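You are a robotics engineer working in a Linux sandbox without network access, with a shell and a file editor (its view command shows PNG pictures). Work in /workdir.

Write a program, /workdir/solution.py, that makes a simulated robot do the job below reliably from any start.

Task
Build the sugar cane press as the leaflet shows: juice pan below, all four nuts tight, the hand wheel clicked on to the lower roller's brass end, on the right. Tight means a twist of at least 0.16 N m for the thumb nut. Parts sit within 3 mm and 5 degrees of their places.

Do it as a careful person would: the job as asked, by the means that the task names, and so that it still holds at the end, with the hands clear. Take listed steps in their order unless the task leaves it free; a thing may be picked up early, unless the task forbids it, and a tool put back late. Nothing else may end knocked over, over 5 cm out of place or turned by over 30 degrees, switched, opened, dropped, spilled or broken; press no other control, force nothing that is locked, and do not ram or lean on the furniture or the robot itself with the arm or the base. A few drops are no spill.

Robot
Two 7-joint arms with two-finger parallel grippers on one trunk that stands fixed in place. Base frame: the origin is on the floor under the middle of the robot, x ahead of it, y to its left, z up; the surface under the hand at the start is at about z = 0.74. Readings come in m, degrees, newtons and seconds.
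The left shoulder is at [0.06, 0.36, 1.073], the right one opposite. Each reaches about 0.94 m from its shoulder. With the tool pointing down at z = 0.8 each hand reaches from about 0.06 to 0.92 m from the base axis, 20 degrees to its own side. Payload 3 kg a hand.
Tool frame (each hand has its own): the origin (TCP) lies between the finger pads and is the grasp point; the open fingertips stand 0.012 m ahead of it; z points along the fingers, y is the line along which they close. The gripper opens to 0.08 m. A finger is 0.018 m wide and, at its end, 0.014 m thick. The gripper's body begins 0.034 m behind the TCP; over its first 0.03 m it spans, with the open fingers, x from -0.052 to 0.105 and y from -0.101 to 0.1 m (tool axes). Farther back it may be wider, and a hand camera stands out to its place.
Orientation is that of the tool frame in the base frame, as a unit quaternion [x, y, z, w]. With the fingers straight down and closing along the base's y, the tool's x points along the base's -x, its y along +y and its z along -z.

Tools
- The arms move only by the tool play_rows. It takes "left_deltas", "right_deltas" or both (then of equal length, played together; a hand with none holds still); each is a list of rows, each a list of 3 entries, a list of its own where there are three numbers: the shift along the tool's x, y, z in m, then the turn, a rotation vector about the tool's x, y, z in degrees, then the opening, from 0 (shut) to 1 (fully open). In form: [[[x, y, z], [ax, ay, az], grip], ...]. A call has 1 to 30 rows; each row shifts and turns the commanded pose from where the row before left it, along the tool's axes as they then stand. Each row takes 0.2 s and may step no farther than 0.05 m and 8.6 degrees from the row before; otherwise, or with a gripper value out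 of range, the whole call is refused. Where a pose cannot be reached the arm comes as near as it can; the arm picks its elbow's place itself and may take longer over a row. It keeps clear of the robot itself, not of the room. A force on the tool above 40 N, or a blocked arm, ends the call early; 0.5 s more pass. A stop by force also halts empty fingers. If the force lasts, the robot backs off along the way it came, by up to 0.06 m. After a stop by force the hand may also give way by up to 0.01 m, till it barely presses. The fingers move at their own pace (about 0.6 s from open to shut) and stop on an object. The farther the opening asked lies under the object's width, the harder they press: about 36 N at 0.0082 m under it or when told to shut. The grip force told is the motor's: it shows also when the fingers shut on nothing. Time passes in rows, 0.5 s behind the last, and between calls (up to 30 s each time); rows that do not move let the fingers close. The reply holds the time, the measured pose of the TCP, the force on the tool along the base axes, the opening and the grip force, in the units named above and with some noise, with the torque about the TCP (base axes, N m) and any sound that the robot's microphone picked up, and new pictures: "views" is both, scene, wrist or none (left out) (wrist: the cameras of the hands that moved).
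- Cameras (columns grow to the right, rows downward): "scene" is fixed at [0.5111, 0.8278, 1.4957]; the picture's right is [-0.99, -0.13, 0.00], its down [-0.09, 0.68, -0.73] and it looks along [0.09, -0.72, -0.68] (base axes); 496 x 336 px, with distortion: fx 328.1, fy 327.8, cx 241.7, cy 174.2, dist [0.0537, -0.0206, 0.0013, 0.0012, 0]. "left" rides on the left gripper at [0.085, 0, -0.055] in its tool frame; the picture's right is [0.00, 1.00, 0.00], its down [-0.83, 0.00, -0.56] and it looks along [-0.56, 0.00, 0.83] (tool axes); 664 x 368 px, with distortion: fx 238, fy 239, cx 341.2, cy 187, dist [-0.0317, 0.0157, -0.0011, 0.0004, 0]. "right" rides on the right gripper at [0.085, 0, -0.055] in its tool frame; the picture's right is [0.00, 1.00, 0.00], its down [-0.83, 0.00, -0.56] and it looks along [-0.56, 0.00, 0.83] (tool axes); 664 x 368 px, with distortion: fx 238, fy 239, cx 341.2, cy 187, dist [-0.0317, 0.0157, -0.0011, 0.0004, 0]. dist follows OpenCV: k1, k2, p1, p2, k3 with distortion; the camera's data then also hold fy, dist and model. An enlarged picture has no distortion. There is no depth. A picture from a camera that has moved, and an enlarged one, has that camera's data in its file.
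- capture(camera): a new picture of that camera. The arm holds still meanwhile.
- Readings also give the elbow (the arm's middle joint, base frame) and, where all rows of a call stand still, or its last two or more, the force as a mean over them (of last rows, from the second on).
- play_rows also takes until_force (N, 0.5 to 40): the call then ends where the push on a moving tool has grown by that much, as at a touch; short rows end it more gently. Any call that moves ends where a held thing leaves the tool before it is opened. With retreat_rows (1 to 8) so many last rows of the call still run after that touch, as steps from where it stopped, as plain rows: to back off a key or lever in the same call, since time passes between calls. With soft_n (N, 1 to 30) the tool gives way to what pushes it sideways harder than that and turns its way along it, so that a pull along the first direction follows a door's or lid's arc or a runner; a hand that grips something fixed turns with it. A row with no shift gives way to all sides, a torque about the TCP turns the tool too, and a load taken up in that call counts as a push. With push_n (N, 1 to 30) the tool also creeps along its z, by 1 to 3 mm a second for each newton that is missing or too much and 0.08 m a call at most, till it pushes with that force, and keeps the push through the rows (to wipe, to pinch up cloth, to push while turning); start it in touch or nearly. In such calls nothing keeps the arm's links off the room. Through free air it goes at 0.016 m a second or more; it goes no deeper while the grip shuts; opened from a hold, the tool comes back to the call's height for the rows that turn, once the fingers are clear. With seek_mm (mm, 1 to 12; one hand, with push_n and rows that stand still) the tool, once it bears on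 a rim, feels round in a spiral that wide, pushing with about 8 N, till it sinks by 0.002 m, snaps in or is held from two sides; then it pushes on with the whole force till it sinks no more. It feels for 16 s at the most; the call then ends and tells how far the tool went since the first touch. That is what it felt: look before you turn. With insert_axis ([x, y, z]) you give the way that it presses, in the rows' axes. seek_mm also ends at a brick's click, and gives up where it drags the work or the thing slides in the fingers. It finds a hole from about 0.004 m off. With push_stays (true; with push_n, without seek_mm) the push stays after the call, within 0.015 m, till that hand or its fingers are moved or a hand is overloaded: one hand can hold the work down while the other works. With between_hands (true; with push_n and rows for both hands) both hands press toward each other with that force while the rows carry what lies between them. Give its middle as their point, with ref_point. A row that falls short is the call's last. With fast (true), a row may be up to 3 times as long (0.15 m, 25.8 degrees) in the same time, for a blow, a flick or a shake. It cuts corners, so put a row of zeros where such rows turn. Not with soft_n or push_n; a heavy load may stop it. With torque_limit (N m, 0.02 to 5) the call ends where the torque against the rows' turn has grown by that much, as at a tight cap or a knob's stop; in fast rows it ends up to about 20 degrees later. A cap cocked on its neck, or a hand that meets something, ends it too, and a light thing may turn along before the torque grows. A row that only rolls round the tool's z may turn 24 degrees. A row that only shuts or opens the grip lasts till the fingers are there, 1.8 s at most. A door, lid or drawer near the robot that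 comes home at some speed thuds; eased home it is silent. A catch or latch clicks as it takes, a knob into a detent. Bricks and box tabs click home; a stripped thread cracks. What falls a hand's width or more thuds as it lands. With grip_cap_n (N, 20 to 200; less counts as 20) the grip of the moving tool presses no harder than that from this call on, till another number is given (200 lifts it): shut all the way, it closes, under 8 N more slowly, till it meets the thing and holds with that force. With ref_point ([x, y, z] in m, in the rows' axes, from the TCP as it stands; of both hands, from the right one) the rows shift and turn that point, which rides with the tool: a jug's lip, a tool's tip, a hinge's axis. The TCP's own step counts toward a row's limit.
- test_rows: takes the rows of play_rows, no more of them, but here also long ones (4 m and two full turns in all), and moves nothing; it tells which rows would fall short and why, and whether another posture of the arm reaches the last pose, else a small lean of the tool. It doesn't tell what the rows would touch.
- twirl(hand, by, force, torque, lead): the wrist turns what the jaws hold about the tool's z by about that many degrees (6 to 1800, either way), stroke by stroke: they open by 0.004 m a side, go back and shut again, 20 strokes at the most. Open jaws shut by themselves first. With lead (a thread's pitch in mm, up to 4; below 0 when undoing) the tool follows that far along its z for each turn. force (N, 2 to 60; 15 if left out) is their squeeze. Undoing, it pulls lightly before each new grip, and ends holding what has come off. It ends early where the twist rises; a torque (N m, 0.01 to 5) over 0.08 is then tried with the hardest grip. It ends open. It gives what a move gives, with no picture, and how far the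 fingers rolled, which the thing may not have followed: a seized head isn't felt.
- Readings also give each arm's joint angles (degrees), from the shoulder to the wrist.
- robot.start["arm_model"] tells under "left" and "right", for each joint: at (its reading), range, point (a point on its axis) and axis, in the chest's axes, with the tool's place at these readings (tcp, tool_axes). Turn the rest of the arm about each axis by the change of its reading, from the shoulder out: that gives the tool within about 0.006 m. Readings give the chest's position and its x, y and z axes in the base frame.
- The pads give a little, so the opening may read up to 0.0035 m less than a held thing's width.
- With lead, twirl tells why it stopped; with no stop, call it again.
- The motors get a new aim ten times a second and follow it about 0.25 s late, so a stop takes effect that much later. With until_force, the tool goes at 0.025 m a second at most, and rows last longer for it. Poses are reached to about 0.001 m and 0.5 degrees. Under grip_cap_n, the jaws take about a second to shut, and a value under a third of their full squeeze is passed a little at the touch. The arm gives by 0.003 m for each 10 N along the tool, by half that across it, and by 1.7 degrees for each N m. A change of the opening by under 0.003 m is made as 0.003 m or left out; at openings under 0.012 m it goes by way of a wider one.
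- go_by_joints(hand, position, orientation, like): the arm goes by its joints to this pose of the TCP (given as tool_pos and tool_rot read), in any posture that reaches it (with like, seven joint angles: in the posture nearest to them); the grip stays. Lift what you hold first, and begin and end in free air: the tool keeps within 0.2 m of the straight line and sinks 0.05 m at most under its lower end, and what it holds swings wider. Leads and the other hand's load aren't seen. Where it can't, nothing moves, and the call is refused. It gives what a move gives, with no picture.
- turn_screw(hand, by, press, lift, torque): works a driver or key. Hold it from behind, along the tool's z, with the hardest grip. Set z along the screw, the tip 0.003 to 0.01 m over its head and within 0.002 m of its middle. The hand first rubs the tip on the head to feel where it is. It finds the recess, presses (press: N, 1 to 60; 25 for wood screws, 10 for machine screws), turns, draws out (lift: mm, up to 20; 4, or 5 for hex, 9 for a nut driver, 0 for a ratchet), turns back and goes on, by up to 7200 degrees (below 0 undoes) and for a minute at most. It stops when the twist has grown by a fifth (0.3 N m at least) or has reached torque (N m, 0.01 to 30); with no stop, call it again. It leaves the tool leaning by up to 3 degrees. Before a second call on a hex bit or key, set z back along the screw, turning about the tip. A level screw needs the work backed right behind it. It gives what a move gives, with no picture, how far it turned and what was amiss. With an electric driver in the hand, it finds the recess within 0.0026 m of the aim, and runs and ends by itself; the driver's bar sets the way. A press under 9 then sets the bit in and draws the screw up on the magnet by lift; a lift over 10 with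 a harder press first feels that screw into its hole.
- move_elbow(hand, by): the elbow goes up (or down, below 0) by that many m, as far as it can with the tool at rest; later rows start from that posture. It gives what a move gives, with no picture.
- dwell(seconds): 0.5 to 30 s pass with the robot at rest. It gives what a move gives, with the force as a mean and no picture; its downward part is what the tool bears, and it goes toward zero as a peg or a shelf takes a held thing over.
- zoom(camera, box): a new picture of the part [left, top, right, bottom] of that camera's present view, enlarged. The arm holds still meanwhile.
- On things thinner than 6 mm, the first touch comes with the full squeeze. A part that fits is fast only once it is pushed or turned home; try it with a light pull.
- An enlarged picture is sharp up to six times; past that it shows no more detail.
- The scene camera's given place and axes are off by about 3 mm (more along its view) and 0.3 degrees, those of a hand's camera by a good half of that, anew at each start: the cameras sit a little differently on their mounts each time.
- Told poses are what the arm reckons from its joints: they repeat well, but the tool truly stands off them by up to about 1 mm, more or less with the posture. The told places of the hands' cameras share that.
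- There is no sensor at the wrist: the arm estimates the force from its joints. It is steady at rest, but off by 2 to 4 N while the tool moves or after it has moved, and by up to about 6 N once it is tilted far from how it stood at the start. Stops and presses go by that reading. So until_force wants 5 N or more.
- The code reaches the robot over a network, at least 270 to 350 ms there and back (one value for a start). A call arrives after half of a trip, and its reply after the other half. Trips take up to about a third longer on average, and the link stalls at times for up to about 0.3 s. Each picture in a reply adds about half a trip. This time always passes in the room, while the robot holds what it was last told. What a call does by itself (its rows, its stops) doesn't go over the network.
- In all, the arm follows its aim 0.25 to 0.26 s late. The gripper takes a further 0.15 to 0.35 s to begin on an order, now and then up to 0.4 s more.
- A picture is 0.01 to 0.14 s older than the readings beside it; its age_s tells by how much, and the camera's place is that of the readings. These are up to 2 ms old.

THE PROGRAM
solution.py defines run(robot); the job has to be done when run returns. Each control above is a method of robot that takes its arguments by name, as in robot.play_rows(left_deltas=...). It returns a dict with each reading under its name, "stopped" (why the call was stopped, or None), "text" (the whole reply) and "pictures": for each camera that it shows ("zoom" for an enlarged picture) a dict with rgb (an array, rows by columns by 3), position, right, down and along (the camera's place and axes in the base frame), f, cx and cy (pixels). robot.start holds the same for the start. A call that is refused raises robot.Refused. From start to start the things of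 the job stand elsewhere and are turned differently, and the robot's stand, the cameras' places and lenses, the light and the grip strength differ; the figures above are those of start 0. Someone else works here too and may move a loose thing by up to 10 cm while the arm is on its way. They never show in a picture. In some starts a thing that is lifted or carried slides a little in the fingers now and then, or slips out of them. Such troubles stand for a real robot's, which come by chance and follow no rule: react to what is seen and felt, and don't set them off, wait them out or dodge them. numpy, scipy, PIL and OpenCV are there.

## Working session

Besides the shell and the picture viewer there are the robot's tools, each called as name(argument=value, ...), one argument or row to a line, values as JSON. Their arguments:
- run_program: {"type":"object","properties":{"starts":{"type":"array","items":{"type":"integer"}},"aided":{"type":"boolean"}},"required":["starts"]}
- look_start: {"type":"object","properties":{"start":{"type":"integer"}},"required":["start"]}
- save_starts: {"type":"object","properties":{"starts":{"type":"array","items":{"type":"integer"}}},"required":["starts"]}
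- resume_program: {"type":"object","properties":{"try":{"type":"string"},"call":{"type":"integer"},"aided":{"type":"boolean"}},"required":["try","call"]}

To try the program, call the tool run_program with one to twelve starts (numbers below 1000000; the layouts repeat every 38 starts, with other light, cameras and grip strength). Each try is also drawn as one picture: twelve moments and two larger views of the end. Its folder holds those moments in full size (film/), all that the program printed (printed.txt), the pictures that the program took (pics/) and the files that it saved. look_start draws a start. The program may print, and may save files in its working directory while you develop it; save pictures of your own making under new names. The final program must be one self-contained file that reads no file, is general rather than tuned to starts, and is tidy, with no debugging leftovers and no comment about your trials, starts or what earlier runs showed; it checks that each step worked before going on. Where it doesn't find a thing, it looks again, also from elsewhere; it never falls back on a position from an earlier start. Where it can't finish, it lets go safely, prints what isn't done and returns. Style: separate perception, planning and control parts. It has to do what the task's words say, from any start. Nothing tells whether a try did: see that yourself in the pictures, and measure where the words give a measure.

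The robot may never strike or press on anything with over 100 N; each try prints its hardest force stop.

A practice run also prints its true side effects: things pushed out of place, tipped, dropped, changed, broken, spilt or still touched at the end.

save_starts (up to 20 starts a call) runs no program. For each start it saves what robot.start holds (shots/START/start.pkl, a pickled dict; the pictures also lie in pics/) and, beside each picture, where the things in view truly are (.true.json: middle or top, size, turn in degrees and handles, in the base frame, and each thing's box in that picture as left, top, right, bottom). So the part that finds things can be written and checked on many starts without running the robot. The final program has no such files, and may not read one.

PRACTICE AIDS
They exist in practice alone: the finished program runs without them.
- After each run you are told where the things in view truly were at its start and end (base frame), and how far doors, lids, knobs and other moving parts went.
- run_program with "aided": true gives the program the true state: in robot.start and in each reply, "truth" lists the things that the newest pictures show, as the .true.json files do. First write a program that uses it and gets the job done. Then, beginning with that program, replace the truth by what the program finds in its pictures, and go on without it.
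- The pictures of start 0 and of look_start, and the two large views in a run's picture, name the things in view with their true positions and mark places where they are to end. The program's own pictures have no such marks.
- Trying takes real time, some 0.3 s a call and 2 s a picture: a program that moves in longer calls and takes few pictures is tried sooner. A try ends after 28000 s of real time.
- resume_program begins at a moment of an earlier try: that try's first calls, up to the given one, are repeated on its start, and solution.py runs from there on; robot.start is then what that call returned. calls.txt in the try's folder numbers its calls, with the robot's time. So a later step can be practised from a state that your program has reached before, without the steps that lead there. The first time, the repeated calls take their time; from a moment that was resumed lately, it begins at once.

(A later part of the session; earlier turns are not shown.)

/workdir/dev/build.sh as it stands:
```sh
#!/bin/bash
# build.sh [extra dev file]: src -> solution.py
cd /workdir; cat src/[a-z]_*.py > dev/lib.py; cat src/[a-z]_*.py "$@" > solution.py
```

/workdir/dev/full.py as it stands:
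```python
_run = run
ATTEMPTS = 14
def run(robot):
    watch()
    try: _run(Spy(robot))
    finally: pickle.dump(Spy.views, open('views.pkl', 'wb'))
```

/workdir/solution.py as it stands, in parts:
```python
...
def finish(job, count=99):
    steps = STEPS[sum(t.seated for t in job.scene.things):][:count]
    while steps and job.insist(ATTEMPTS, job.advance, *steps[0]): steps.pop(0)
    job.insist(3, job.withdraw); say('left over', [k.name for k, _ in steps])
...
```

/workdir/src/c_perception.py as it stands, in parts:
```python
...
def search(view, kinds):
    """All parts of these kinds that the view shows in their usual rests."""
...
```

View /workdir/runs/041_start321/film.png

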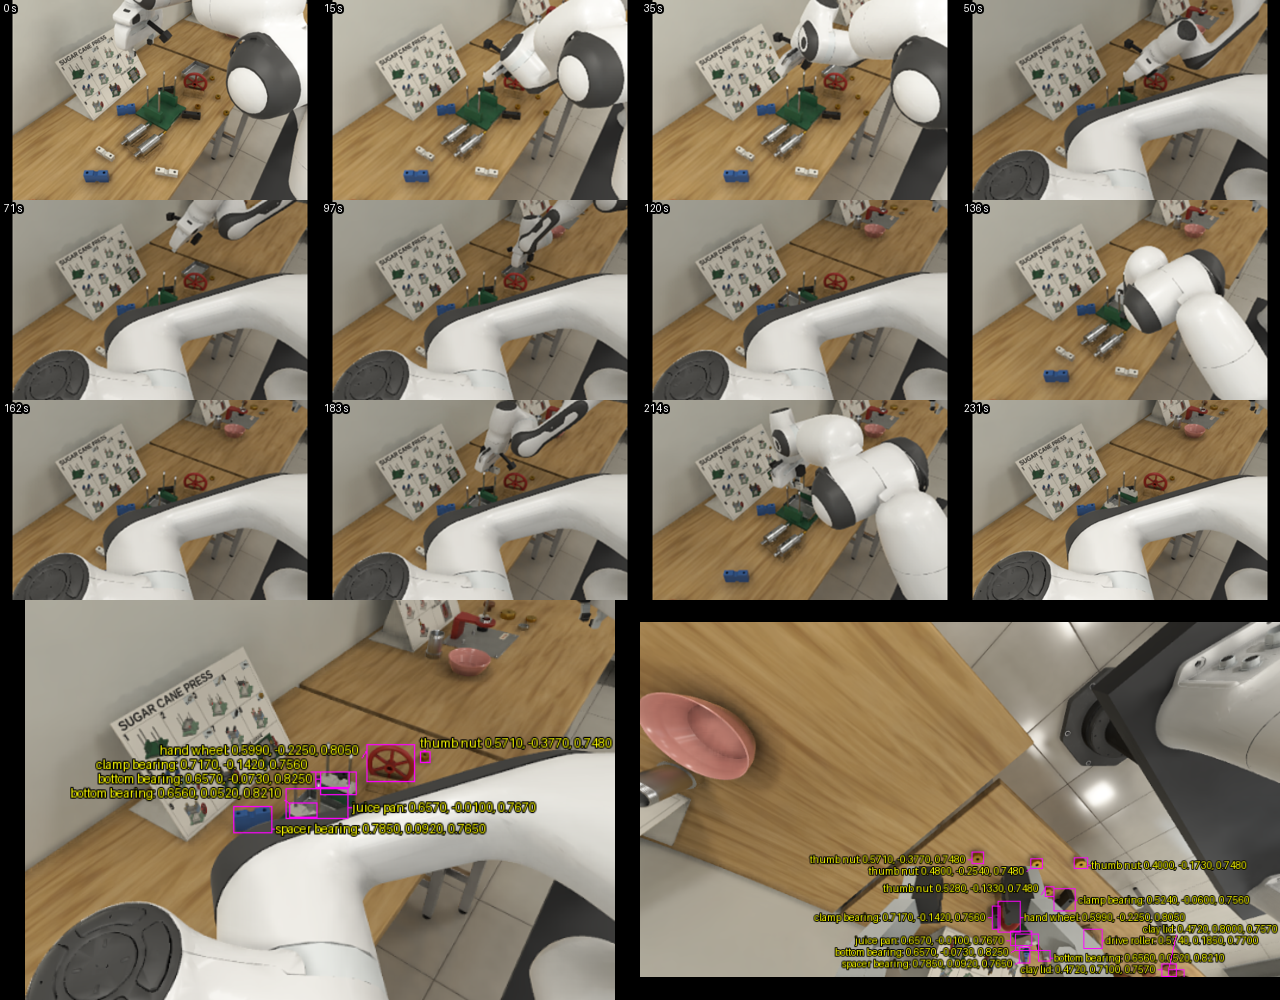

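```bash
cd /workdir && python - <<'EOF'
import glob,re
n=0
for f in sorted(glob.glob('runs/0[234]*/log.txt')):
    L=[l for l in open(f) if 'installed' in l]
    for i,l in enumerate(L):
        m=re.search(r'installed (True)?\s*(\w+ bearing).*?true \[(.*)\] \[(.*)\]',l)
        if not m: continue
        z=float(m[4].split()[2]); T=re.findall(r'\(\[(.*?)\], (\S+), (\d+)\)',m[3])
        T=[(float(a.split(',')[2]),int(t)) for a,_,t in T]
        if not T: continue
        n+=1
        zz,t=min(T,key=lambda t:abs(t[0]-z))
        if abs(zz-z)>0.0015 or 2<t<178: print(f[5:-8],l.strip()[:170]); [print('      ',x.strip()[:170]) for x in L[i+1:i+4]]
print(n)
EOF
cat /tmp/all_v3.txt
```

```text
028_start52 # 164 installed True spacer bearing cpu 25 true [([0.708, -0.121, 0.858], -90.0, 1)] [ 0.7075 -0.1221  0.8562]
       # 182 installed True spacer bearing cpu 26 true [([0.707, 0.002, 0.844], 89.0, 2)] [0.7076 0.0019 0.856 ]
       # 198 installed True plain roller cpu 27 true [([0.707, -0.058, 0.876], -27.0, 84)] [ 0.7075 -0.0601  0.8811]
       # 216 installed True clamp bearing cpu 27 true [([0.706, -0.122, 0.899], -90.0, 3)] [ 0.7074 -0.122   0.8972]
028_start52 # 182 installed True spacer bearing cpu 26 true [([0.707, 0.002, 0.844], 89.0, 2)] [0.7076 0.0019 0.856 ]
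       # 198 installed True plain roller cpu 27 true [([0.707, -0.058, 0.876], -27.0, 84)] [ 0.7075 -0.0601  0.8811]
       # 216 installed True clamp bearing cpu 27 true [([0.706, -0.122, 0.899], -90.0, 3)] [ 0.7074 -0.122   0.8972]
       # 232 installed True clamp bearing cpu 28 true [([0.707, 0.002, 0.885], 90.0, 2)] [0.7076 0.002  0.897 ]
028_start52 # 216 installed True clamp bearing cpu 27 true [([0.706, -0.122, 0.899], -90.0, 3)] [ 0.7074 -0.122   0.8972]
       # 232 installed True clamp bearing cpu 28 true [([0.707, 0.002, 0.885], 90.0, 2)] [0.7076 0.002  0.897 ]
       # 251 installed True thumb nut cpu 30 true [([0.737, -0.122, 0.923], -127.0, 0)] [ 0.7374 -0.122   0.9217]
       # 272 installed True thumb nut cpu 31 true [([0.737, 0.002, 0.923], 137.0, 0)] [0.7375 0.002  0.9215]
028_start52 # 232 installed True clamp bearing cpu 28 true [([0.707, 0.002, 0.885], 90.0, 2)] [0.7076 0.002  0.897 ]
       # 251 installed True thumb nut cpu 30 true [([0.737, -0.122, 0.923], -127.0, 0)] [ 0.7374 -0.122   0.9217]
       # 272 installed True thumb nut cpu 31 true [([0.737, 0.002, 0.923], 137.0, 0)] [0.7375 0.002  0.9215]
       # 293 installed True thumb nut cpu 33 true [([0.677, -0.122, 0.923], 71.0, 0)] [ 0.6774 -0.122   0.9217]
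030_start112 # 73 installed True bottom bearing cpu 18 true [([0.706, 0.028, 0.821], 90.0, 0)] [0.7075 0.0273 0.8185]
       # 89 installed True bottom bearing cpu 19 true [([0.707, 0.152, 0.821], -90.0, 0)] [0.7072 0.1513 0.8183]
       # 105 installed True drive roller cpu 20 true [([0.708, 0.078, 0.832], -180.0, 90)] [0.7073 0.0893 0.8294]
       # 121 installed True spacer bearing cpu 21 true [([0.708, 0.028, 0.857], -90.0, 0)] [0.7075 0.0274 0.8545]
030_start112 # 89 installed True bottom bearing cpu 19 true [([0.707, 0.152, 0.821], -90.0, 0)] [0.7072 0.1513 0.8183]
       # 105 installed True drive roller cpu 20 true [([0.708, 0.078, 0.832], -180.0, 90)] [0.7073 0.0893 0.8294]
       # 121 installed True spacer bearing cpu 21 true [([0.708, 0.028, 0.857], -90.0, 0)] [0.7075 0.0274 0.8545]
       # 137 installed True spacer bearing cpu 22 true [([0.707, 0.152, 0.857], 90.0, 0)] [0.7072 0.1514 0.8543]
030_start112 # 121 installed True spacer bearing cpu 21 true [([0.708, 0.028, 0.857], -90.0, 0)] [0.7075 0.0274 0.8545]
       # 137 installed True spacer bearing cpu 22 true [([0.707, 0.152, 0.857], 90.0, 0)] [0.7072 0.1514 0.8543]
       # 153 installed True plain roller cpu 23 true [([0.708, 0.091, 0.882], 180.0, 90)] [0.7074 0.0894 0.8794]
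       # 169 installed True clamp bearing cpu 23 true [([0.707, 0.028, 0.898], -90.0, 0)] [0.7076 0.0274 0.8955]
030_start112 # 137 installed True spacer bearing cpu 22 true [([0.707, 0.152, 0.857], 90.0, 0)] [0.7072 0.1514 0.8543]
       # 153 installed True plain roller cpu 23 true [([0.708, 0.091, 0.882], 180.0, 90)] [0.7074 0.0894 0.8794]
       # 169 installed True clamp bearing cpu 23 true [([0.707, 0.028, 0.898], -90.0, 0)] [0.7076 0.0274 0.8955]
       # 185 installed True clamp bearing cpu 25 true [([0.708, 0.152, 0.898], 90.0, 0)] [0.7072 0.1514 0.8953]
030_start112 # 169 installed True clamp bearing cpu 23 true [([0.707, 0.028, 0.898], -90.0, 0)] [0.7076 0.0274 0.8955]
       # 185 installed True clamp bearing cpu 25 true [([0.708, 0.152, 0.898], 90.0, 0)] [0.7072 0.1514 0.8953]
       # 215 installed True thumb nut cpu 31 true [([0.737, 0.028, 0.923], 101.0, 0)] [0.7376 0.0276 0.92  ]
       # 235 installed True thumb nut cpu 33 true [([0.737, 0.152, 0.923], -144.0, 0)] [0.7372 0.1516 0.9198]
030_start112 # 185 installed True clamp bearing cpu 25 true [([0.708, 0.152, 0.898], 90.0, 0)] [0.7072 0.1514 0.8953]
       # 215 installed True thumb nut cpu 31 true [([0.737, 0.028, 0.923], 101.0, 0)] [0.7376 0.0276 0.92  ]
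       # 235 installed True thumb nut cpu 33 true [([0.737, 0.152, 0.923], -144.0, 0)] [0.7372 0.1516 0.9198]
       # 395 installed False thumb nut cpu 65 true [] [0.6776 0.0274 0.9201]
035_start132 # 352 installed True spacer bearing cpu 107 true [([0.757, -0.123, 0.844], -90.0, 1)] [ 0.7564 -0.121   0.857 ]
       # 370 installed True spacer bearing cpu 108 true [([0.757, 0.002, 0.858], 90.0, 2)] [0.7569 0.003  0.857 ]
       # 385 installed True plain roller cpu 111 true [([0.757, -0.059, 0.877], 115.0, 96)] [ 0.7566 -0.059   0.882 ]
       # 474 installed True clamp bearing cpu 122 true [([0.757, -0.122, 0.886], -90.0, 2)] [ 0.7564 -0.121   0.898 ]
035_start132 # 474 installed True clamp bearing cpu 122 true [([0.757, -0.122, 0.886], -90.0, 2)] [ 0.7564 -0.121   0.898 ]
       # 535 installed True clamp bearing cpu 131 true [([0.758, 0.002, 0.899], 90.0, 3)] [0.7569 0.003  0.898 ]
       # 597 installed True thumb nut cpu 144 true [([0.787, -0.122, 0.923], -23.0, 0)] [ 0.7864 -0.1211  0.9225]
       # 623 installed True thumb nut cpu 146 true [([0.787, 0.002, 0.923], 18.0, 0)] [0.7869 0.0029 0.9225]
035_start132 # 535 installed True clamp bearing cpu 131 true [([0.758, 0.002, 0.899], 90.0, 3)] [0.7569 0.003  0.898 ]
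       # 597 installed True thumb nut cpu 144 true [([0.787, -0.122, 0.923], -23.0, 0)] [ 0.7864 -0.1211  0.9225]
       # 623 installed True thumb nut cpu 146 true [([0.787, 0.002, 0.923], 18.0, 0)] [0.7869 0.0029 0.9225]
       # 646 installed True thumb nut cpu 147 true [([0.727, -0.122, 0.923], 142.0, 0)] [ 0.7264 -0.1209  0.9225]
041_start321 # 97 installed True bottom bearing cpu 20 true [([0.657, -0.073, 0.825], -90.0, 5)] [ 0.6558 -0.0718  0.821 ]
       # 115 installed True bottom bearing cpu 21 true [([0.656, 0.052, 0.821], 91.0, 0)] [0.656  0.0522 0.821 ]
271
```

```bash
cd /workdir && cat dev/full.sh; ls dev; ls runs/041_start321; tail -3 runs/041_start321/calls.txt | cut -c1-150; cat /tmp/p0.txt /tmp/p1.txt
```

```text
#!/bin/bash
cd /workdir; cat dev/hooks.py dev/full.py > /tmp/y.py; dev/build.sh /tmp/y.py; python -c "import solution"
all.sh
build.sh
cal_frame.py
cal_frame2.py
cal_parts.py
colstat.py
drops.py
dt.py
eng0.py
ev.sh
full.py
full.sh
hooks.py
lastpics.py
layouts.pkl
layouts.py
lg.sh
lib.py
mk.sh
mon.sh
mont.py
pic.py
probe_drag.py
probe_drop.py
probe_lib.py
probe_pan.py
reg.py
resume.sh
rp.py
solution_v1.py
solution_v2.py
st.py
t_bias.py
t_bias2.py
t_calwheel.py
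t_det.py
t_diag.py
t_fit030.py
t_held030.py
t_lens.py
t_pan.py
t_pan2.py
t_plan.py
t_plan2.py
t_plan3.py
t_seat.py
t_turn.py
t_wheel.py
t_why.py
top.py
vt.py
vw.py
wrap.py
calls.txt
film
film.png
log.txt
pics
printed.txt
solution.py
state_043_survey.pkl
state_058_trouble.pkl
state_079_jui.pkl
state_097_bot.pkl
state_115_bot.pkl
views.pkl
115 224.6 s zoom
116 225.3 s test_rows
117 230.6 s play_rows
 1 ........[cla~r6/0]clr2 ..... 147
 3 [spa>l0]jur2 ............. 35
 5 .[bot>l0]bol6 [bot~l1/0][bot>l0]bol5 ........... 249
 7 ..[bot>l0]bol5 ........... 54
 9 ..[bot~l1/0][bot>l0]bol5 ........... 169
11 ..[bot~l2/0][bot>l0]bor5 ........... 71
13 ..bor6 .....[cla~r5/0]clr4 ..... 81
 0 .............. 13
 2 .............[han~r0/14]har3  16
 4 .[bot>l0]bol6 [bot>l0]bol5 .....[cla~l2/0]cll5 ..... 64
 6 ..[bot>l0]bor6 ........... 36
 8 ........[cla~l6/0]clr2 ..... 201
10 [jui>r0]jul2 .bol6 ......thl6 ...[han~r0/22]har5  128
12 ..[bot>l0]bor4 ..[spa~l2/0][spa>l0]spl2 ........ 143
14 .bol6 [bot>l0]bol5 ........... 44
16 .bol6 [bot~l2/0][bot>l0]bol4 ........... 207
18 .[bot>l0]bol5 ............ 17
```

```bash
cd /workdir && cat dev/resume.sh; dev/resume.sh runs/041_start321/state_115_bot.pkl <<'EOF'
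finish(job, 3)
EOF
tail -8 solution.py | cut -c1-150
```

```text
#!/bin/bash
# resume.sh state.pkl  < body of run(robot) using job, robot
cd /workdir
{ cat dev/hooks.py; python - "$1" <<'PY'
import sys,base64,zlib
print("STATE="+repr(base64.b64encode(zlib.compress(open(sys.argv[1],'rb').read())).decode()))
print("def run(robot):\n    robot=Spy(robot); job=revive(zlib.decompress(base64.b64decode(STATE))); watch()\n    L,R=job.hands.both['left'],job.hands.both['right']")
PY
sed 's/^/    /'; } > /tmp/y.py
dev/build.sh /tmp/y.py; python -c "import solution"; ls -la solution.py
-rw-r--r-- 1 agent agent 151932 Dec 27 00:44 solution.py
    steps = STEPS[sum(t.seated for t in job.scene.things):][:count]
    while steps and job.insist(ATTEMPTS, job.advance, *steps[0]): steps.pop(0)
    job.insist(3, job.withdraw); say('left over', [k.name for k, _ in steps])
STATE='eJzN3QeUVeW5uHGQZkOs2BVrULGhYmePYAdRQA0qiAMMzIzAkJlBQIVYwTJGwdEYe4k9mmABJMpBjSKKJQoIdqQjChaMGpH/OTPzvMbnsAHvzV3rz11L4dnjnF2+b78/iHd5ScObmrWoV/O
def run(robot):
    robot=Spy(robot); job=revive(zlib.decompress(base64.b64decode(STATE))); watch()
    L,R=job.hands.both['left'],job.hands.both['right']
    finish(job, 3)
```

resume_program(
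  try="041_start321",
  call=115,
  aided=true,
)

```text
start 321: the program ran to its end; ended at 315 s after 49 calls; force stops 0; side effects: none; picture: runs/042_start321/film.png
truly, at the start (base frame, m): juice pan middle [0.673, -0.373, 0.755], turned 177.0 degrees; bottom bearing middle [0.701, 0.321, 0.751], turned 92.0 degrees; bottom bearing middle [0.455, 0.248, 0.751], turned -65.0 degrees; spacer bearing middle [0.649, 0.415, 0.765], turned -55.0 degrees; spacer bearing middle [0.785, 0.092, 0.765], turned 136.0 degrees; clamp bearing middle [0.717, -0.142, 0.756], turned -43.0 degrees; clamp bearing middle [0.524, -0.06, 0.756], turned 117.0 degrees; drive roller middle [0.574, 0.185, 0.77], turned 170.0 degrees; plain roller middle [0.655, 0.185, 0.77], turned 170.0 degrees; thumb nut middle [0.4, -0.173, 0.748], turned -93.0 degrees; thumb nut middle [0.528, -0.133, 0.748], turned 160.0 degrees; thumb nut middle [0.48, -0.254, 0.748], turned -71.0 degrees; thumb nut middle [0.571, -0.377, 0.748], turned 24.0 degrees; hand wheel middle [0.599, -0.225, 0.805], turned 108.0 degrees; wheel holder middle [0.598, -0.221, 0.757], turned -72.0 degrees; roller rest middle [0.613, 0.192, 0.748], turned -100.0 degrees
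truly, at the end (base frame, m): juice pan middle [0.657, -0.01, 0.767], turned 90.0 degrees; bottom bearing middle [0.656, 0.052, 0.821], turned 91.0 degrees; bottom bearing middle [0.656, -0.072, 0.821], turned -90.0 degrees; spacer bearing middle [0.657, -0.072, 0.857], turned -90.0 degrees; spacer bearing middle [0.656, 0.052, 0.857], turned 90.0 degrees; clamp bearing middle [0.717, -0.142, 0.756], turned -43.0 degrees; clamp bearing middle [0.524, -0.06, 0.756], turned 117.0 degrees; drive roller middle [0.657, -0.022, 0.832], turned 180.0 degrees; plain roller middle [0.655, 0.185, 0.77], turned 170.0 degrees; thumb nut middle [0.4, -0.173, 0.748], turned -93.0 degrees; thumb nut middle [0.528, -0.133, 0.748], turned 160.0 degrees; thumb nut middle [0.48, -0.254, 0.748], turned -71.0 degrees; thumb nut middle [0.571, -0.377, 0.748], turned 24.0 degrees; hand wheel middle [0.599, -0.225, 0.805], turned 108.0 degrees; clay lid middle [0.472, 0.71, 0.757], turned -90.0 degrees; clay lid middle [0.472, 0.8, 0.757], turned -90.0 degrees
164 left over []
```

```bash
cd /workdir && for i in $(seq 56); do [ -s /tmp/all_v3.txt ] && break; sleep 10; done; sort -n /tmp/all_v1.txt > /tmp/a1; cat /tmp/p0.txt /tmp/p1.txt | sort -n > /tmp/a3; paste -d'\n' /tmp/a1 /tmp/a3 | sed 's/ [0-9]*$//' | uniq | awk '{k=$1; c[k]++; l[k]=l[k] "\n" $0} END{for(k in c) if(c[k]>1) print l[k]}' | grep -v '^$' | sort -n -s -k1,1; wc -l /tmp/a3
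```

```text
20 .[bot>l0]bol6 [bot~l1/0][bot>l0]bol4 .........[thu~r5/0]thr4 .
20 .[bot>l0]bol6 [bot~l1/0][bot>l0]bol4 .........[han>r90][thu>r17]thr2 .
21 ........[cla>l0]cll2 ...[thu~r1/0]thr4 .
21 ........[cla>l0]cll2 ...[thu~r2/0]thr7 .
37 .bol6 [bot~l1/0]bol6 .........[thu>l17]thl2 .
37 .bol6 [bot~l1/0]bol6 .........[thu>l17]thl4 .
38 /tmp/a3
```

```bash
cd /workdir && dev/build.sh && python dev/wrap.py; python -c "import solution" && python -m pyflakes solution.py 2>/dev/null; cp solution.py dev/solution_v3.py; grep -c "" solution.py; grep -n "Spy\|note(\|open(" solution.py
```

```text
2464
```

run_program(
  starts=[219,220,221,222,223,224,225,226,227,228,229,58],
)

```text
start 219: the program ran to its end; ended at 1304 s after 358 calls; force stops 0; side effects: none; picture: runs/043_start219/film.png
truly, at the start (base frame, m): juice pan middle [0.76, -0.352, 0.755], turned -102.0 degrees; bottom bearing middle [0.469, 0.109, 0.751], turned -13.0 degrees; bottom bearing middle [0.535, 0.074, 0.751], turned -12.0 degrees; spacer bearing middle [0.78, 0.099, 0.765], turned 79.0 degrees; spacer bearing middle [0.55, -0.126, 0.765], turned 7.0 degrees; clamp bearing middle [0.437, -0.185, 0.756], turned 13.0 degrees; clamp bearing middle [0.451, -0.063, 0.756], turned 8.0 degrees; drive roller middle [0.675, 0.264, 0.77], turned 157.0 degrees; plain roller middle [0.753, 0.244, 0.77], turned 157.0 degrees; thumb nut middle [0.52, -0.04, 0.748], turned 12.0 degrees; thumb nut middle [0.505, -0.189, 0.748], turned -89.0 degrees; thumb nut middle [0.554, -0.216, 0.748], turned 64.0 degrees; thumb nut middle [0.498, -0.327, 0.748], turned -119.0 degrees; hand wheel middle [0.727, -0.225, 0.805], turned 108.0 degrees; roller rest middle [0.715, 0.261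, 0.748], turned -113.0 degrees; wheel holder middle [0.726, -0.221, 0.757], turned -72.0 degrees
truly, at the end (base frame, m): juice pan middle [0.658, -0.01, 0.767], turned -90.0 degrees; bottom bearing middle [0.658, -0.073, 0.821], turned -90.0 degrees; bottom bearing middle [0.657, 0.053, 0.821], turned 90.0 degrees; spacer bearing middle [0.658, 0.053, 0.857], turned 90.0 degrees; spacer bearing middle [0.658, -0.073, 0.857], turned -90.0 degrees; clamp bearing middle [0.658, 0.051, 0.898], turned 90.0 degrees; clamp bearing middle [0.658, -0.073, 0.898], turned 90.0 degrees; drive roller middle [0.657, -0.021, 0.832], turned 180.0 degrees; plain roller middle [0.658, -0.009, 0.882], turned 180.0 degrees; thumb nut middle [0.687, 0.052, 0.923], turned 23.0 degrees; thumb nut middle [0.687, -0.072, 0.923], turned -69.0 degrees; thumb nut middle [0.627, -0.072, 0.923], turned 68.0 degrees; hand wheel middle [0.657, -0.106, 0.831], turned 174.0 degrees; clay lid middle [0.472, 0.71, 0.757], turned -90.0 degrees; clay lid middle [0.472, 0.8, 0.757], turned -90.0 degrees; clay lid middle [0.562, 0.64, 0.757], turned -90.0 degrees
Trouble: the juice pan is not where it was.
The press is built.

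start 220: the program ran to its end; ended at 1394 s after 385 calls; force stops 0; side effects: none; picture: runs/043_start220/film.png
truly, at the start (base frame, m): juice pan middle [0.693, -0.384, 0.755], turned -172.0 degrees; bottom bearing middle [0.502, 0.195, 0.751], turned -89.0 degrees; bottom bearing middle [0.473, 0.335, 0.751], turned -88.0 degrees; spacer bearing middle [0.503, 0.445, 0.765], turned 32.0 degrees; spacer bearing middle [0.454, 0.044, 0.765], turned -91.0 degrees; clamp bearing middle [0.52, 0.117, 0.756], turned -92.0 degrees; clamp bearing middle [0.701, 0.109, 0.756], turned -99.0 degrees; drive roller middle [0.626, 0.244, 0.77], turned -168.0 degrees; plain roller middle [0.701, 0.273, 0.77], turned -168.0 degrees; thumb nut middle [0.451, -0.157, 0.748], turned 124.0 degrees; thumb nut middle [0.514, -0.207, 0.748], turned 112.0 degrees; thumb nut middle [0.458, -0.294, 0.748], turned -127.0 degrees; thumb nut middle [0.491, -0.36, 0.748], turned -80.0 degrees; hand wheel middle [0.708, -0.215, 0.805], turned 114.0 degrees; wheel holder middle [0.707, -0.212, 0.757], turned -66.0 degrees; roller rest middle [0.66, 0.265, 0.748], turned -78.0 degrees
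truly, at the end (base frame, m): juice pan middle [0.657, -0.011, 0.767], turned 90.0 degrees; bottom bearing middle [0.658, -0.073, 0.821], turned -90.0 degrees; bottom bearing middle [0.658, 0.053, 0.821], turned -90.0 degrees; spacer bearing middle [0.657, 0.053, 0.857], turned 90.0 degrees; spacer bearing middle [0.657, -0.073, 0.857], turned -90.0 degrees; clamp bearing middle [0.657, -0.073, 0.898], turned -90.0 degrees; clamp bearing middle [0.658, 0.053, 0.898], turned -90.0 degrees; drive roller middle [0.657, -0.023, 0.832], turned 180.0 degrees; plain roller middle [0.658, -0.008, 0.882], turned 180.0 degrees; thumb nut middle [0.687, -0.072, 0.923], turned 156.0 degrees; thumb nut middle [0.687, 0.052, 0.923], turned 132.0 degrees; thumb nut middle [0.627, 0.052, 0.923], turned 57.0 degrees; thumb nut middle [0.627, -0.072, 0.923], turned -51.0 degrees; hand wheel middle [0.657, -0.107, 0.831], turned 178.0 degrees; clay lid middle [0.472, 0.71, 0.757], turned -90.0 degrees; clay lid middle [0.472, 0.8, 0.757], turned -90.0 degrees
Trouble: the thumb nut slipped.
Trouble: the thumb nut slipped.
The press is built.

start 221: the program ran to its end; ended at 1231 s after 331 calls; force stops 0; side effects: none; picture: runs/043_start221/film.png
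truly, at the start (base frame, m): juice pan middle [0.786, -0.329, 0.755], turned 86.0 degrees; bottom bearing middle [0.499, 0.431, 0.751], turned -17.0 degrees; bottom bearing middle [0.649, 0.383, 0.751], turned 5.0 degrees; spacer bearing middle [0.635, 0.254, 0.765], turned -65.0 degrees; spacer bearing middle [0.552, 0.285, 0.765], turned -163.0 degrees; clamp bearing middle [0.589, 0.177, 0.756], turned 79.0 degrees; clamp bearing middle [0.593, -0.137, 0.756], turned 70.0 degrees; drive roller middle [0.735, 0.264, 0.77], turned -180.0 degrees; plain roller middle [0.815, 0.278, 0.77], turned -180.0 degrees; thumb nut middle [0.528, 0.022, 0.748], turned -140.0 degrees; thumb nut middle [0.524, -0.041, 0.748], turned 128.0 degrees; thumb nut middle [0.569, -0.266, 0.748], turned 177.0 degrees; thumb nut middle [0.569, -0.315, 0.748], turned 138.0 degrees; hand wheel middle [0.786, -0.139, 0.805], turned 89.0 degrees
truly, at the end (base frame, m): juice pan middle [0.708, 0.04, 0.767], turned 90.0 degrees; bottom bearing middle [0.708, 0.103, 0.821], turned -90.0 degrees; bottom bearing middle [0.708, -0.023, 0.821], turned 90.0 degrees; spacer bearing middle [0.708, 0.103, 0.857], turned -90.0 degrees; spacer bearing middle [0.708, -0.023, 0.857], turned 90.0 degrees; clamp bearing middle [0.707, -0.022, 0.898], turned 90.0 degrees; clamp bearing middle [0.707, 0.102, 0.898], turned 90.0 degrees; drive roller middle [0.708, 0.027, 0.832], turned 180.0 degrees; plain roller middle [0.708, 0.043, 0.882], turned 180.0 degrees; thumb nut middle [0.737, -0.022, 0.923], turned -157.0 degrees; thumb nut middle [0.737, 0.102, 0.923], turned 157.0 degrees; thumb nut middle [0.677, -0.022, 0.923], turned -143.0 degrees; thumb nut middle [0.677, 0.102, 0.923], turned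 156.0 degrees; hand wheel middle [0.708, -0.057, 0.831], turned 1.0 degrees; clay lid middle [0.522, 0.76, 0.757], turned -90.0 degrees; clay lid middle [0.612, 0.69, 0.757], turned -90.0 degrees
Trouble: the juice pan is not where it was.
The press is built.

start 222: the program ran to its end; ended at 1311 s after 336 calls; force stops 0; side effects: none; picture: runs/043_start222/film.png
truly, at the start (base frame, m): juice pan middle [0.624, -0.385, 0.755], turned 56.0 degrees; bottom bearing middle [0.646, 0.389, 0.751], turned 82.0 degrees; bottom bearing middle [0.442, 0.255, 0.751], turned 82.0 degrees; spacer bearing middle [0.463, 0.402, 0.765], turned -41.0 degrees; spacer bearing middle [0.49, -0.051, 0.765], turned 8.0 degrees; clamp bearing middle [0.462, 0.145, 0.756], turned -164.0 degrees; clamp bearing middle [0.668, -0.099, 0.756], turned 93.0 degrees; drive roller middle [0.567, 0.216, 0.77], turned 178.0 degrees; plain roller middle [0.647, 0.227, 0.77], turned 178.0 degrees; thumb nut middle [0.417, -0.026, 0.748], turned 169.0 degrees; thumb nut middle [0.419, -0.088, 0.748], turned -96.0 degrees; thumb nut middle [0.429, -0.247, 0.748], turned -61.0 degrees; thumb nut middle [0.552, -0.219, 0.748], turned 20.0 degrees; hand wheel middle [0.662, -0.181, 0.805], turned 101.0 degrees; roller rest middle [0.605, 0.228, 0.748], turned -92.0 degrees; wheel holder middle [0.661, -0.177, 0.757], turned -79.0 degrees
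truly, at the end (base frame, m): juice pan middle [0.607, 0.041, 0.767], turned 90.0 degrees; bottom bearing middle [0.608, 0.103, 0.821], turned 90.0 degrees; bottom bearing middle [0.607, -0.023, 0.821], turned 90.0 degrees; spacer bearing middle [0.607, -0.023, 0.857], turned -90.0 degrees; spacer bearing middle [0.607, 0.103, 0.857], turned -90.0 degrees; clamp bearing middle [0.608, -0.023, 0.898], turned 90.0 degrees; clamp bearing middle [0.606, 0.102, 0.898], turned -90.0 degrees; drive roller middle [0.607, 0.027, 0.832], turned -180.0 degrees; plain roller middle [0.607, 0.042, 0.882], turned -180.0 degrees; thumb nut middle [0.577, 0.102, 0.923], turned -166.0 degrees; thumb nut middle [0.637, 0.102, 0.923], turned -67.0 degrees; thumb nut middle [0.637, -0.022, 0.923], turned -23.0 degrees; thumb nut middle [0.577, -0.022, 0.923], turned 39.0 degrees; hand wheel middle [0.607, -0.057, 0.831], turned 2.0 degrees; clay lid middle [0.422, 0.76, 0.757], turned -90.0 degrees; clay lid middle [0.512, 0.69, 0.757], turned -90.0 degrees
The press is built.

start 223: the program ran to its end; ended at 1392 s after 390 calls; force stops 0; side effects: none; picture: runs/043_start223/film.png
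truly, at the start (base frame, m): juice pan middle [0.653, -0.38, 0.755], turned -77.0 degrees; bottom bearing middle [0.476, 0.318, 0.751], turned 154.0 degrees; bottom bearing middle [0.573, 0.404, 0.751], turned -28.0 degrees; spacer bearing middle [0.493, -0.121, 0.765], turned 129.0 degrees; spacer bearing middle [0.513, -0.017, 0.765], turned -112.0 degrees; clamp bearing middle [0.483, 0.159, 0.756], turned -42.0 degrees; clamp bearing middle [0.585, -0.212, 0.756], turned -120.0 degrees; drive roller middle [0.62, 0.186, 0.77], turned -172.0 degrees; plain roller middle [0.697, 0.209, 0.77], turned -172.0 degrees; thumb nut middle [0.589, -0.144, 0.748], turned -170.0 degrees; thumb nut middle [0.483, -0.211, 0.748], turned -84.0 degrees; thumb nut middle [0.553, -0.28, 0.748], turned -29.0 degrees; thumb nut middle [0.477, -0.323, 0.748], turned 152.0 degrees; hand wheel middle [0.721, -0.183, 0.805], turned 69.0 degrees
truly, at the end (base frame, m): juice pan middle [0.656, -0.009, 0.767], turned -90.0 degrees; bottom bearing middle [0.657, -0.073, 0.821], turned 90.0 degrees; bottom bearing middle [0.657, 0.053, 0.821], turned -90.0 degrees; spacer bearing middle [0.657, 0.053, 0.857], turned 90.0 degrees; spacer bearing middle [0.658, -0.073, 0.857], turned -90.0 degrees; clamp bearing middle [0.658, -0.072, 0.898], turned -90.0 degrees; clamp bearing middle [0.657, 0.053, 0.898], turned -90.0 degrees; drive roller middle [0.658, -0.022, 0.832], turned -180.0 degrees; plain roller middle [0.658, -0.008, 0.882], turned 180.0 degrees; thumb nut middle [0.687, -0.072, 0.923], turned -169.0 degrees; thumb nut middle [0.687, 0.052, 0.923], turned -56.0 degrees; thumb nut middle [0.627, -0.072, 0.923], turned -23.0 degrees; thumb nut middle [0.627, 0.052, 0.923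], turned -176.0 degrees; hand wheel middle [0.658, -0.106, 0.831], turned 1.0 degrees; clay lid middle [0.472, 0.71, 0.757], turned -90.0 degrees; clay lid middle [0.472, 0.8, 0.757], turned -90.0 degrees
Trouble: the spacer bearing slipped.
Trouble: the thumb nut slipped.
The press is built.

start 224: the program ran to its end; ended at 1510 s after 404 calls; force stops 0; side effects: none; picture: runs/043_start224/film.png
truly, at the start (base frame, m): juice pan middle [0.722, -0.379, 0.755], turned -10.0 degrees; bottom bearing middle [0.576, 0.265, 0.751], turned 99.0 degrees; bottom bearing middle [0.906, 0.123, 0.751], turned 171.0 degrees; spacer bearing middle [0.771, 0.388, 0.765], turned 119.0 degrees; spacer bearing middle [0.596, 0.11, 0.765], turned -20.0 degrees; clamp bearing middle [0.588, 0.005, 0.756], turned -136.0 degrees; clamp bearing middle [0.724, -0.193, 0.756], turned -173.0 degrees; drive roller middle [0.727, 0.194, 0.77], turned 168.0 degrees; plain roller middle [0.808, 0.19, 0.77], turned 168.0 degrees; thumb nut middle [0.595, -0.065, 0.748], turned -169.0 degrees; thumb nut middle [0.65, -0.192, 0.748], turned -165.0 degrees; thumb nut middle [0.555, -0.318, 0.748], turned -153.0 degrees; thumb nut middle [0.535, -0.25, 0.748], turned 119.0 degrees; hand wheel middle [0.835, -0.231, 0.805], turned 64.0 degrees
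truly, at the end (base frame, m): juice pan middle [0.757, -0.009, 0.767], turned -90.0 degrees; bottom bearing middle [0.757, -0.073, 0.821], turned 90.0 degrees; bottom bearing middle [0.758, 0.053, 0.821], turned -90.0 degrees; spacer bearing middle [0.758, 0.053, 0.857], turned 90.0 degrees; spacer bearing middle [0.757, -0.073, 0.857], turned 90.0 degrees; clamp bearing middle [0.756, -0.073, 0.898], turned -90.0 degrees; clamp bearing middle [0.757, 0.052, 0.898], turned -90.0 degrees; drive roller middle [0.757, -0.023, 0.832], turned 0.0 degrees; plain roller middle [0.757, -0.009, 0.882], turned 0.0 degrees; thumb nut middle [0.787, -0.072, 0.923], turned -173.0 degrees; thumb nut middle [0.727, -0.072, 0.923], turned -157.0 degrees; thumb nut middle [0.727, 0.052, 0.923], turned -127.0 degrees; thumb nut middle [0.787, 0.052, 0.923], turned 146.0 degrees; hand wheel middle [0.757, -0.107, 0.831], turned 1.0 degrees; clay lid middle [0.572, 0.71, 0.757], turned -90.0 degrees; clay lid middle [0.572, 0.8, 0.757], turned -90.0 degrees
The press is built.

start 225: the program ran to its end; ended at 1419 s after 432 calls; force stops 0; side effects: none; picture: runs/043_start225/film.png
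truly, at the start (base frame, m): juice pan middle [0.688, -0.384, 0.755], turned 97.0 degrees; bottom bearing middle [0.531, 0.28, 0.751], turned -137.0 degrees; bottom bearing middle [0.667, 0.417, 0.751], turned 133.0 degrees; spacer bearing middle [0.476, 0.429, 0.765], turned -147.0 degrees; spacer bearing middle [0.488, 0.01, 0.765], turned -154.0 degrees; clamp bearing middle [0.53, 0.161, 0.756], turned 84.0 degrees; clamp bearing middle [0.815, 0.187, 0.756], turned 165.0 degrees; drive roller middle [0.626, 0.165, 0.77], turned 171.0 degrees; plain roller middle [0.707, 0.165, 0.77], turned 171.0 degrees; thumb nut middle [0.491, -0.073, 0.748], turned -156.0 degrees; thumb nut middle [0.503, -0.176, 0.748], turned 63.0 degrees; thumb nut middle [0.497, -0.248, 0.748], turned 91.0 degrees; thumb nut middle [0.493, -0.424, 0.748], turned -25.0 degrees; hand wheel middle [0.644, -0.215, 0.805], turned 100.0 degrees; roller rest middle [0.666, 0.172, 0.748], turned -99.0 degrees; wheel holder middle [0.643, -0.211, 0.757], turned -80.0 degrees
truly, at the end (base frame, m): juice pan middle [0.656, -0.011, 0.767], turned 89.0 degrees; bottom bearing middle [0.657, 0.053, 0.821], turned -90.0 degrees; bottom bearing middle [0.658, -0.073, 0.821], turned 90.0 degrees; spacer bearing middle [0.658, -0.073, 0.857], turned 90.0 degrees; spacer bearing middle [0.657, 0.053, 0.857], turned -90.0 degrees; clamp bearing middle [0.657, -0.073, 0.898], turned 90.0 degrees; clamp bearing middle [0.658, 0.052, 0.898], turned 90.0 degrees; drive roller middle [0.658, -0.023, 0.832], turned -180.0 degrees; plain roller middle [0.658, -0.008, 0.881], turned -179.0 degrees; thumb nut middle [0.687, -0.072, 0.923], turned -174.0 degrees; thumb nut middle [0.687, 0.052, 0.923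], turned 67.0 degrees; thumb nut middle [0.627, -0.072, 0.923], turned 102.0 degrees; thumb nut middle [0.627, 0.052, 0.923], turned 21.0 degrees; hand wheel middle [0.659, -0.107, 0.831], turned 1.0 degrees; clay lid middle [0.472, 0.71, 0.757], turned -90.0 degrees; clay lid middle [0.472, 0.8, 0.757], turned -90.0 degrees
Trouble: the spacer bearing slipped.
Trouble: the thumb nut slipped.
Trouble: the fingers missed the thumb nut.
The press is built.

start 226: the program ran to its end; ended at 1226 s after 325 calls; force stops 0; side effects: none; picture: runs/043_start226/film.png
truly, at the start (base frame, m): juice pan middle [0.703, -0.293, 0.755], turned 173.0 degrees; bottom bearing middle [0.707, 0.477, 0.751], turned 172.0 degrees; bottom bearing middle [0.613, 0.286, 0.751], turned -57.0 degrees; spacer bearing middle [0.548, 0.12, 0.765], turned 54.0 degrees; spacer bearing middle [0.541, 0.461, 0.765], turned -14.0 degrees; clamp bearing middle [0.509, -0.011, 0.756], turned -132.0 degrees; clamp bearing middle [0.61, 0.211, 0.756], turned 111.0 degrees; drive roller middle [0.733, 0.301, 0.77], turned 159.0 degrees; plain roller middle [0.813, 0.285, 0.77], turned 159.0 degrees; thumb nut middle [0.688, -0.097, 0.748], turned -42.0 degrees; thumb nut middle [0.635, -0.178, 0.748], turned 52.0 degrees; thumb nut middle [0.618, -0.117, 0.748], turned 95.0 degrees; thumb nut middle [0.553, -0.245, 0.748], turned -174.0 degrees; hand wheel middle [0.815, -0.139, 0.805], turned 57.0 degrees
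truly, at the end (base frame, m): juice pan middle [0.706, 0.09, 0.767], turned 90.0 degrees; bottom bearing middle [0.708, 0.153, 0.821], turned 90.0 degrees; bottom bearing middle [0.707, 0.027, 0.821], turned -90.0 degrees; spacer bearing middle [0.707, 0.153, 0.857], turned 90.0 degrees; spacer bearing middle [0.707, 0.027, 0.857], turned -90.0 degrees; clamp bearing middle [0.707, 0.028, 0.898], turned -89.0 degrees; clamp bearing middle [0.707, 0.152, 0.898], turned 90.0 degrees; drive roller middle [0.707, 0.077, 0.832], turned 180.0 degrees; plain roller middle [0.708, 0.091, 0.882], turned 180.0 degrees; thumb nut middle [0.677, 0.152, 0.923], turned 21.0 degrees; thumb nut middle [0.677, 0.028, 0.923], turned 68.0 degrees; thumb nut middle [0.737, 0.028, 0.923], turned 113.0 degrees; thumb nut middle [0.737, 0.152, 0.923], turned -159.0 degrees; hand wheel middle [0.706, -0.008, 0.831], turned 172.0 degrees; clay lid middle [0.522, 0.81, 0.757], turned -90.0 degrees
The press is built.

start 227: the program ran to its end; ended at 1399 s after 388 calls; force stops 0; side effects: none; picture: runs/043_start227/film.png
truly, at the start (base frame, m): juice pan middle [0.702, -0.186, 0.755], turned -163.0 degrees; bottom bearing middle [0.731, 0.392, 0.751], turned -102.0 degrees; bottom bearing middle [0.469, 0.374, 0.751], turned -172.0 degrees; spacer bearing middle [0.465, 0.165, 0.765], turned 146.0 degrees; spacer bearing middle [0.748, 0.287, 0.765], turned -10.0 degrees; clamp bearing middle [0.625, 0.52, 0.756], turned 106.0 degrees; clamp bearing middle [0.517, -0.009, 0.756], turned -122.0 degrees; drive roller middle [0.545, 0.36, 0.77], turned 178.0 degrees; plain roller middle [0.625, 0.37, 0.77], turned 178.0 degrees; thumb nut middle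 [0.635, -0.027, 0.748], turned -2.0 degrees; thumb nut middle [0.448, 0.068, 0.748], turned -112.0 degrees; thumb nut middle [0.588, -0.067, 0.748], turned -83.0 degrees; thumb nut middle [0.522, -0.122, 0.748], turned 119.0 degrees; hand wheel middle [0.728, -0.033, 0.805], turned 90.0 degrees; roller rest middle [0.583, 0.372, 0.748], turned -92.0 degrees
truly, at the end (base frame, m): juice pan middle [0.658, 0.14, 0.767], turned 90.0 degrees; bottom bearing middle [0.658, 0.077, 0.821], turned -90.0 degrees; bottom bearing middle [0.657, 0.203, 0.821], turned -90.0 degrees; spacer bearing middle [0.657, 0.203, 0.857], turned 90.0 degrees; spacer bearing middle [0.658, 0.079, 0.857], turned -90.0 degrees; clamp bearing middle [0.657, 0.203, 0.898], turned 90.0 degrees; clamp bearing middle [0.658, 0.079, 0.898], turned -90.0 degrees; drive roller middle [0.658, 0.128, 0.832], turned 180.0 degrees; plain roller middle [0.658, 0.144, 0.882], turned -180.0 degrees; thumb nut middle [0.627, 0.202, 0.923], turned 14.0 degrees; thumb nut middle [0.627, 0.078, 0.923], turned -112.0 degrees; thumb nut middle [0.687, 0.078, 0.923], turned -67.0 degrees; thumb nut middle [0.687, 0.202, 0.923], turned 158.0 degrees; hand wheel middle [0.658, 0.043, 0.831], turned 1.0 degrees; clay lid middle [0.472, 0.86, 0.757], turned -90.0 degrees; clay lid middle [0.562, 0.79, 0.757], turned -90.0 degrees
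The press is built.

start 228: the program ran to its end; ended at 1298 s after 340 calls; force stops 0; side effects: none; picture: runs/043_start228/film.png
truly, at the start (base frame, m): juice pan middle [0.738, -0.286, 0.755], turned 87.0 degrees; bottom bearing middle [0.53, 0.339, 0.751], turned 8.0 degrees; bottom bearing middle [0.607, 0.463, 0.751], turned 43.0 degrees; spacer bearing middle [0.548, 0.247, 0.765], turned 96.0 degrees; spacer bearing middle [0.611, 0.352, 0.765], turned 100.0 degrees; clamp bearing middle [0.539, 0.15, 0.756], turned 153.0 degrees; clamp bearing middle [0.558, -0.095, 0.756], turned 110.0 degrees; drive roller middle [0.734, 0.241, 0.77], turned 157.0 degrees; plain roller middle [0.812, 0.221, 0.77], turned 157.0 degrees; thumb nut middle [0.514, -0.03, 0.748], turned 162.0 degrees; thumb nut middle [0.663, -0.112, 0.748], turned -61.0 degrees; thumb nut middle [0.559, -0.201, 0.748], turned 154.0 degrees; thumb nut middle [0.664, -0.178, 0.748], turned -177.0 degrees; hand wheel middle [0.799, -0.146, 0.805], turned 105.0 degrees; roller rest middle [0.774, 0.238, 0.748], turned -113.0 degrees
truly, at the end (base frame, m): juice pan middle [0.706, 0.04, 0.767], turned 90.0 degrees; bottom bearing middle [0.708, -0.023, 0.821], turned 90.0 degrees; bottom bearing middle [0.707, 0.103, 0.821], turned -90.0 degrees; spacer bearing middle [0.708, -0.023, 0.857], turned 90.0 degrees; spacer bearing middle [0.708, 0.103, 0.857], turned 90.0 degrees; clamp bearing middle [0.708, 0.103, 0.898], turned 90.0 degrees; clamp bearing middle [0.707, -0.023, 0.898], turned 90.0 degrees; drive roller middle [0.708, 0.026, 0.832], turned -180.0 degrees; plain roller middle [0.708, 0.041, 0.882], turned 180.0 degrees; thumb nut middle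 [0.677, -0.022, 0.923], turned 172.0 degrees; thumb nut middle [0.677, 0.102, 0.923], turned -98.0 degrees; thumb nut middle [0.737, 0.102, 0.923], turned -176.0 degrees; thumb nut middle [0.737, -0.022, 0.923], turned -171.0 degrees; hand wheel middle [0.709, -0.058, 0.831], turned 1.0 degrees; clay lid middle [0.522, 0.76, 0.757], turned -90.0 degrees; clay lid middle [0.612, 0.69, 0.757], turned -90.0 degrees
The press is built.

start 229: the program ran to its end; ended at 1330 s after 343 calls; force stops 0; side effects: none; picture: runs/043_start229/film.png
truly, at the start (base frame, m): juice pan middle [0.684, -0.167, 0.755], turned -106.0 degrees; bottom bearing middle [0.593, 0.495, 0.751], turned 146.0 degrees; bottom bearing middle [0.391, 0.187, 0.751], turned -44.0 degrees; spacer bearing middle [0.674, 0.232, 0.765], turned -85.0 degrees; spacer bearing middle [0.425, 0.404, 0.765], turned 172.0 degrees; clamp bearing middle [0.67, 0.018, 0.756], turned 148.0 degrees; clamp bearing middle [0.405, 0.096, 0.756], turned 69.0 degrees; drive roller middle [0.498, 0.274, 0.77], turned 172.0 degrees; plain roller middle [0.579, 0.275, 0.77], turned 172.0 degrees; thumb nut middle [0.347, -0.019, 0.748], turned 163.0 degrees; thumb nut middle [0.35, -0.133, 0.748], turned -132.0 degrees; thumb nut middle [0.548, -0.202, 0.748], turned -177.0 degrees; thumb nut middle [0.382, -0.273, 0.748], turned -62.0 degrees; hand wheel middle [0.487, -0.073, 0.805], turned 101.0 degrees; roller rest middle [0.538, 0.282, 0.748], turned -98.0 degrees; leaflet middle [0.849, 0.184, 0.873], turned -90.0 degrees
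truly, at the end (base frame, m): juice pan middle [0.557, 0.089, 0.767], turned -91.0 degrees; bottom bearing middle [0.558, 0.027, 0.821], turned 90.0 degrees; bottom bearing middle [0.558, 0.153, 0.821], turned -90.0 degrees; spacer bearing middle [0.558, 0.027, 0.857], turned -90.0 degrees; spacer bearing middle [0.558, 0.153, 0.857], turned 90.0 degrees; clamp bearing middle [0.558, 0.153, 0.898], turned 90.0 degrees; clamp bearing middle [0.557, 0.028, 0.898], turned 90.0 degrees; drive roller middle [0.558, 0.077, 0.832], turned 180.0 degrees; plain roller middle [0.558, 0.093, 0.882], turned 180.0 degrees; thumb nut middle [0.527, 0.152, 0.923], turned -171.0 degrees; thumb nut middle [0.587, 0.152, 0.923], turned -156.0 degrees; thumb nut middle [0.587, 0.028, 0.923], turned -24.0 degrees; hand wheel middle [0.558, -0.007, 0.831], turned 174.0 degrees; clay lid middle [0.462, 0.74, 0.757], turned -90.0 degrees; clay lid middle [0.372, 0.81, 0.757], turned -90.0 degrees; clay mould middle [0.552, 0.72, 0.755], turned -90.0 degrees
The press is built.

start 58: the program ran to its end; ended at 1818 s after 514 calls; force stops 0; side effects: none; picture: runs/043_start58/film.png
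truly, at the start (base frame, m): juice pan middle [0.814, -0.41, 0.755], turned -84.0 degrees; bottom bearing middle [0.606, 0.176, 0.751], turned 179.0 degrees; bottom bearing middle [0.82, 0.078, 0.751], turned 108.0 degrees; spacer bearing middle [0.488, 0.212, 0.765], turned -175.0 degrees; spacer bearing middle [0.585, 0.099, 0.765], turned -82.0 degrees; clamp bearing middle [0.552, 0.308, 0.756], turned -131.0 degrees; clamp bearing middle [0.524, -0.031, 0.756], turned 22.0 degrees; drive roller middle [0.715, 0.203, 0.77], turned -180.0 degrees; plain roller middle [0.795, 0.216, 0.77], turned -180.0 degrees; thumb nut middle [0.587, -0.207, 0.748], turned -128.0 degrees; thumb nut middle [0.723, -0.199, 0.748], turned 141.0 degrees; thumb nut middle [0.602, -0.341, 0.748], turned 154.0 degrees; thumb nut middle [0.54, -0.283, 0.748], turned 63.0 degrees; hand wheel middle [0.707, -0.29, 0.805], turned 112.0 degrees; clay lid middle [0.522, 0.66, 0.757], turned -90.0 degrees; wheel holder middle [0.706, -0.286, 0.757], turned -68.0 degrees
truly, at the end (base frame, m): juice pan middle [0.706, -0.062, 0.767], turned -91.0 degrees; bottom bearing middle [0.707, -0.123, 0.821], turned -90.0 degrees; bottom bearing middle [0.707, 0.003, 0.821], turned 90.0 degrees; spacer bearing middle [0.707, 0.003, 0.857], turned -90.0 degrees; spacer bearing middle [0.707, -0.123, 0.857], turned -90.0 degrees; clamp bearing middle [0.708, 0.003, 0.898], turned -90.0 degrees; clamp bearing middle [0.707, -0.122, 0.898], turned 90.0 degrees; drive roller middle [0.707, -0.073, 0.832], turned 180.0 degrees; plain roller middle [0.708, -0.058, 0.882], turned -180.0 degrees; thumb nut middle [0.737, -0.122, 0.923], turned -127.0 degrees; thumb nut middle [0.677, 0.002, 0.923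], turned -159.0 degrees; thumb nut middle [0.737, 0.002, 0.923], turned 157.0 degrees; thumb nut middle [0.677, -0.122, 0.923], turned 67.0 degrees; hand wheel middle [0.707, -0.157, 0.831], turned 178.0 degrees; clay lid middle [0.522, 0.66, 0.757], turned -90.0 degrees; clay lid middle [0.522, 0.75, 0.757], turned -90.0 degrees
The press is built.
```

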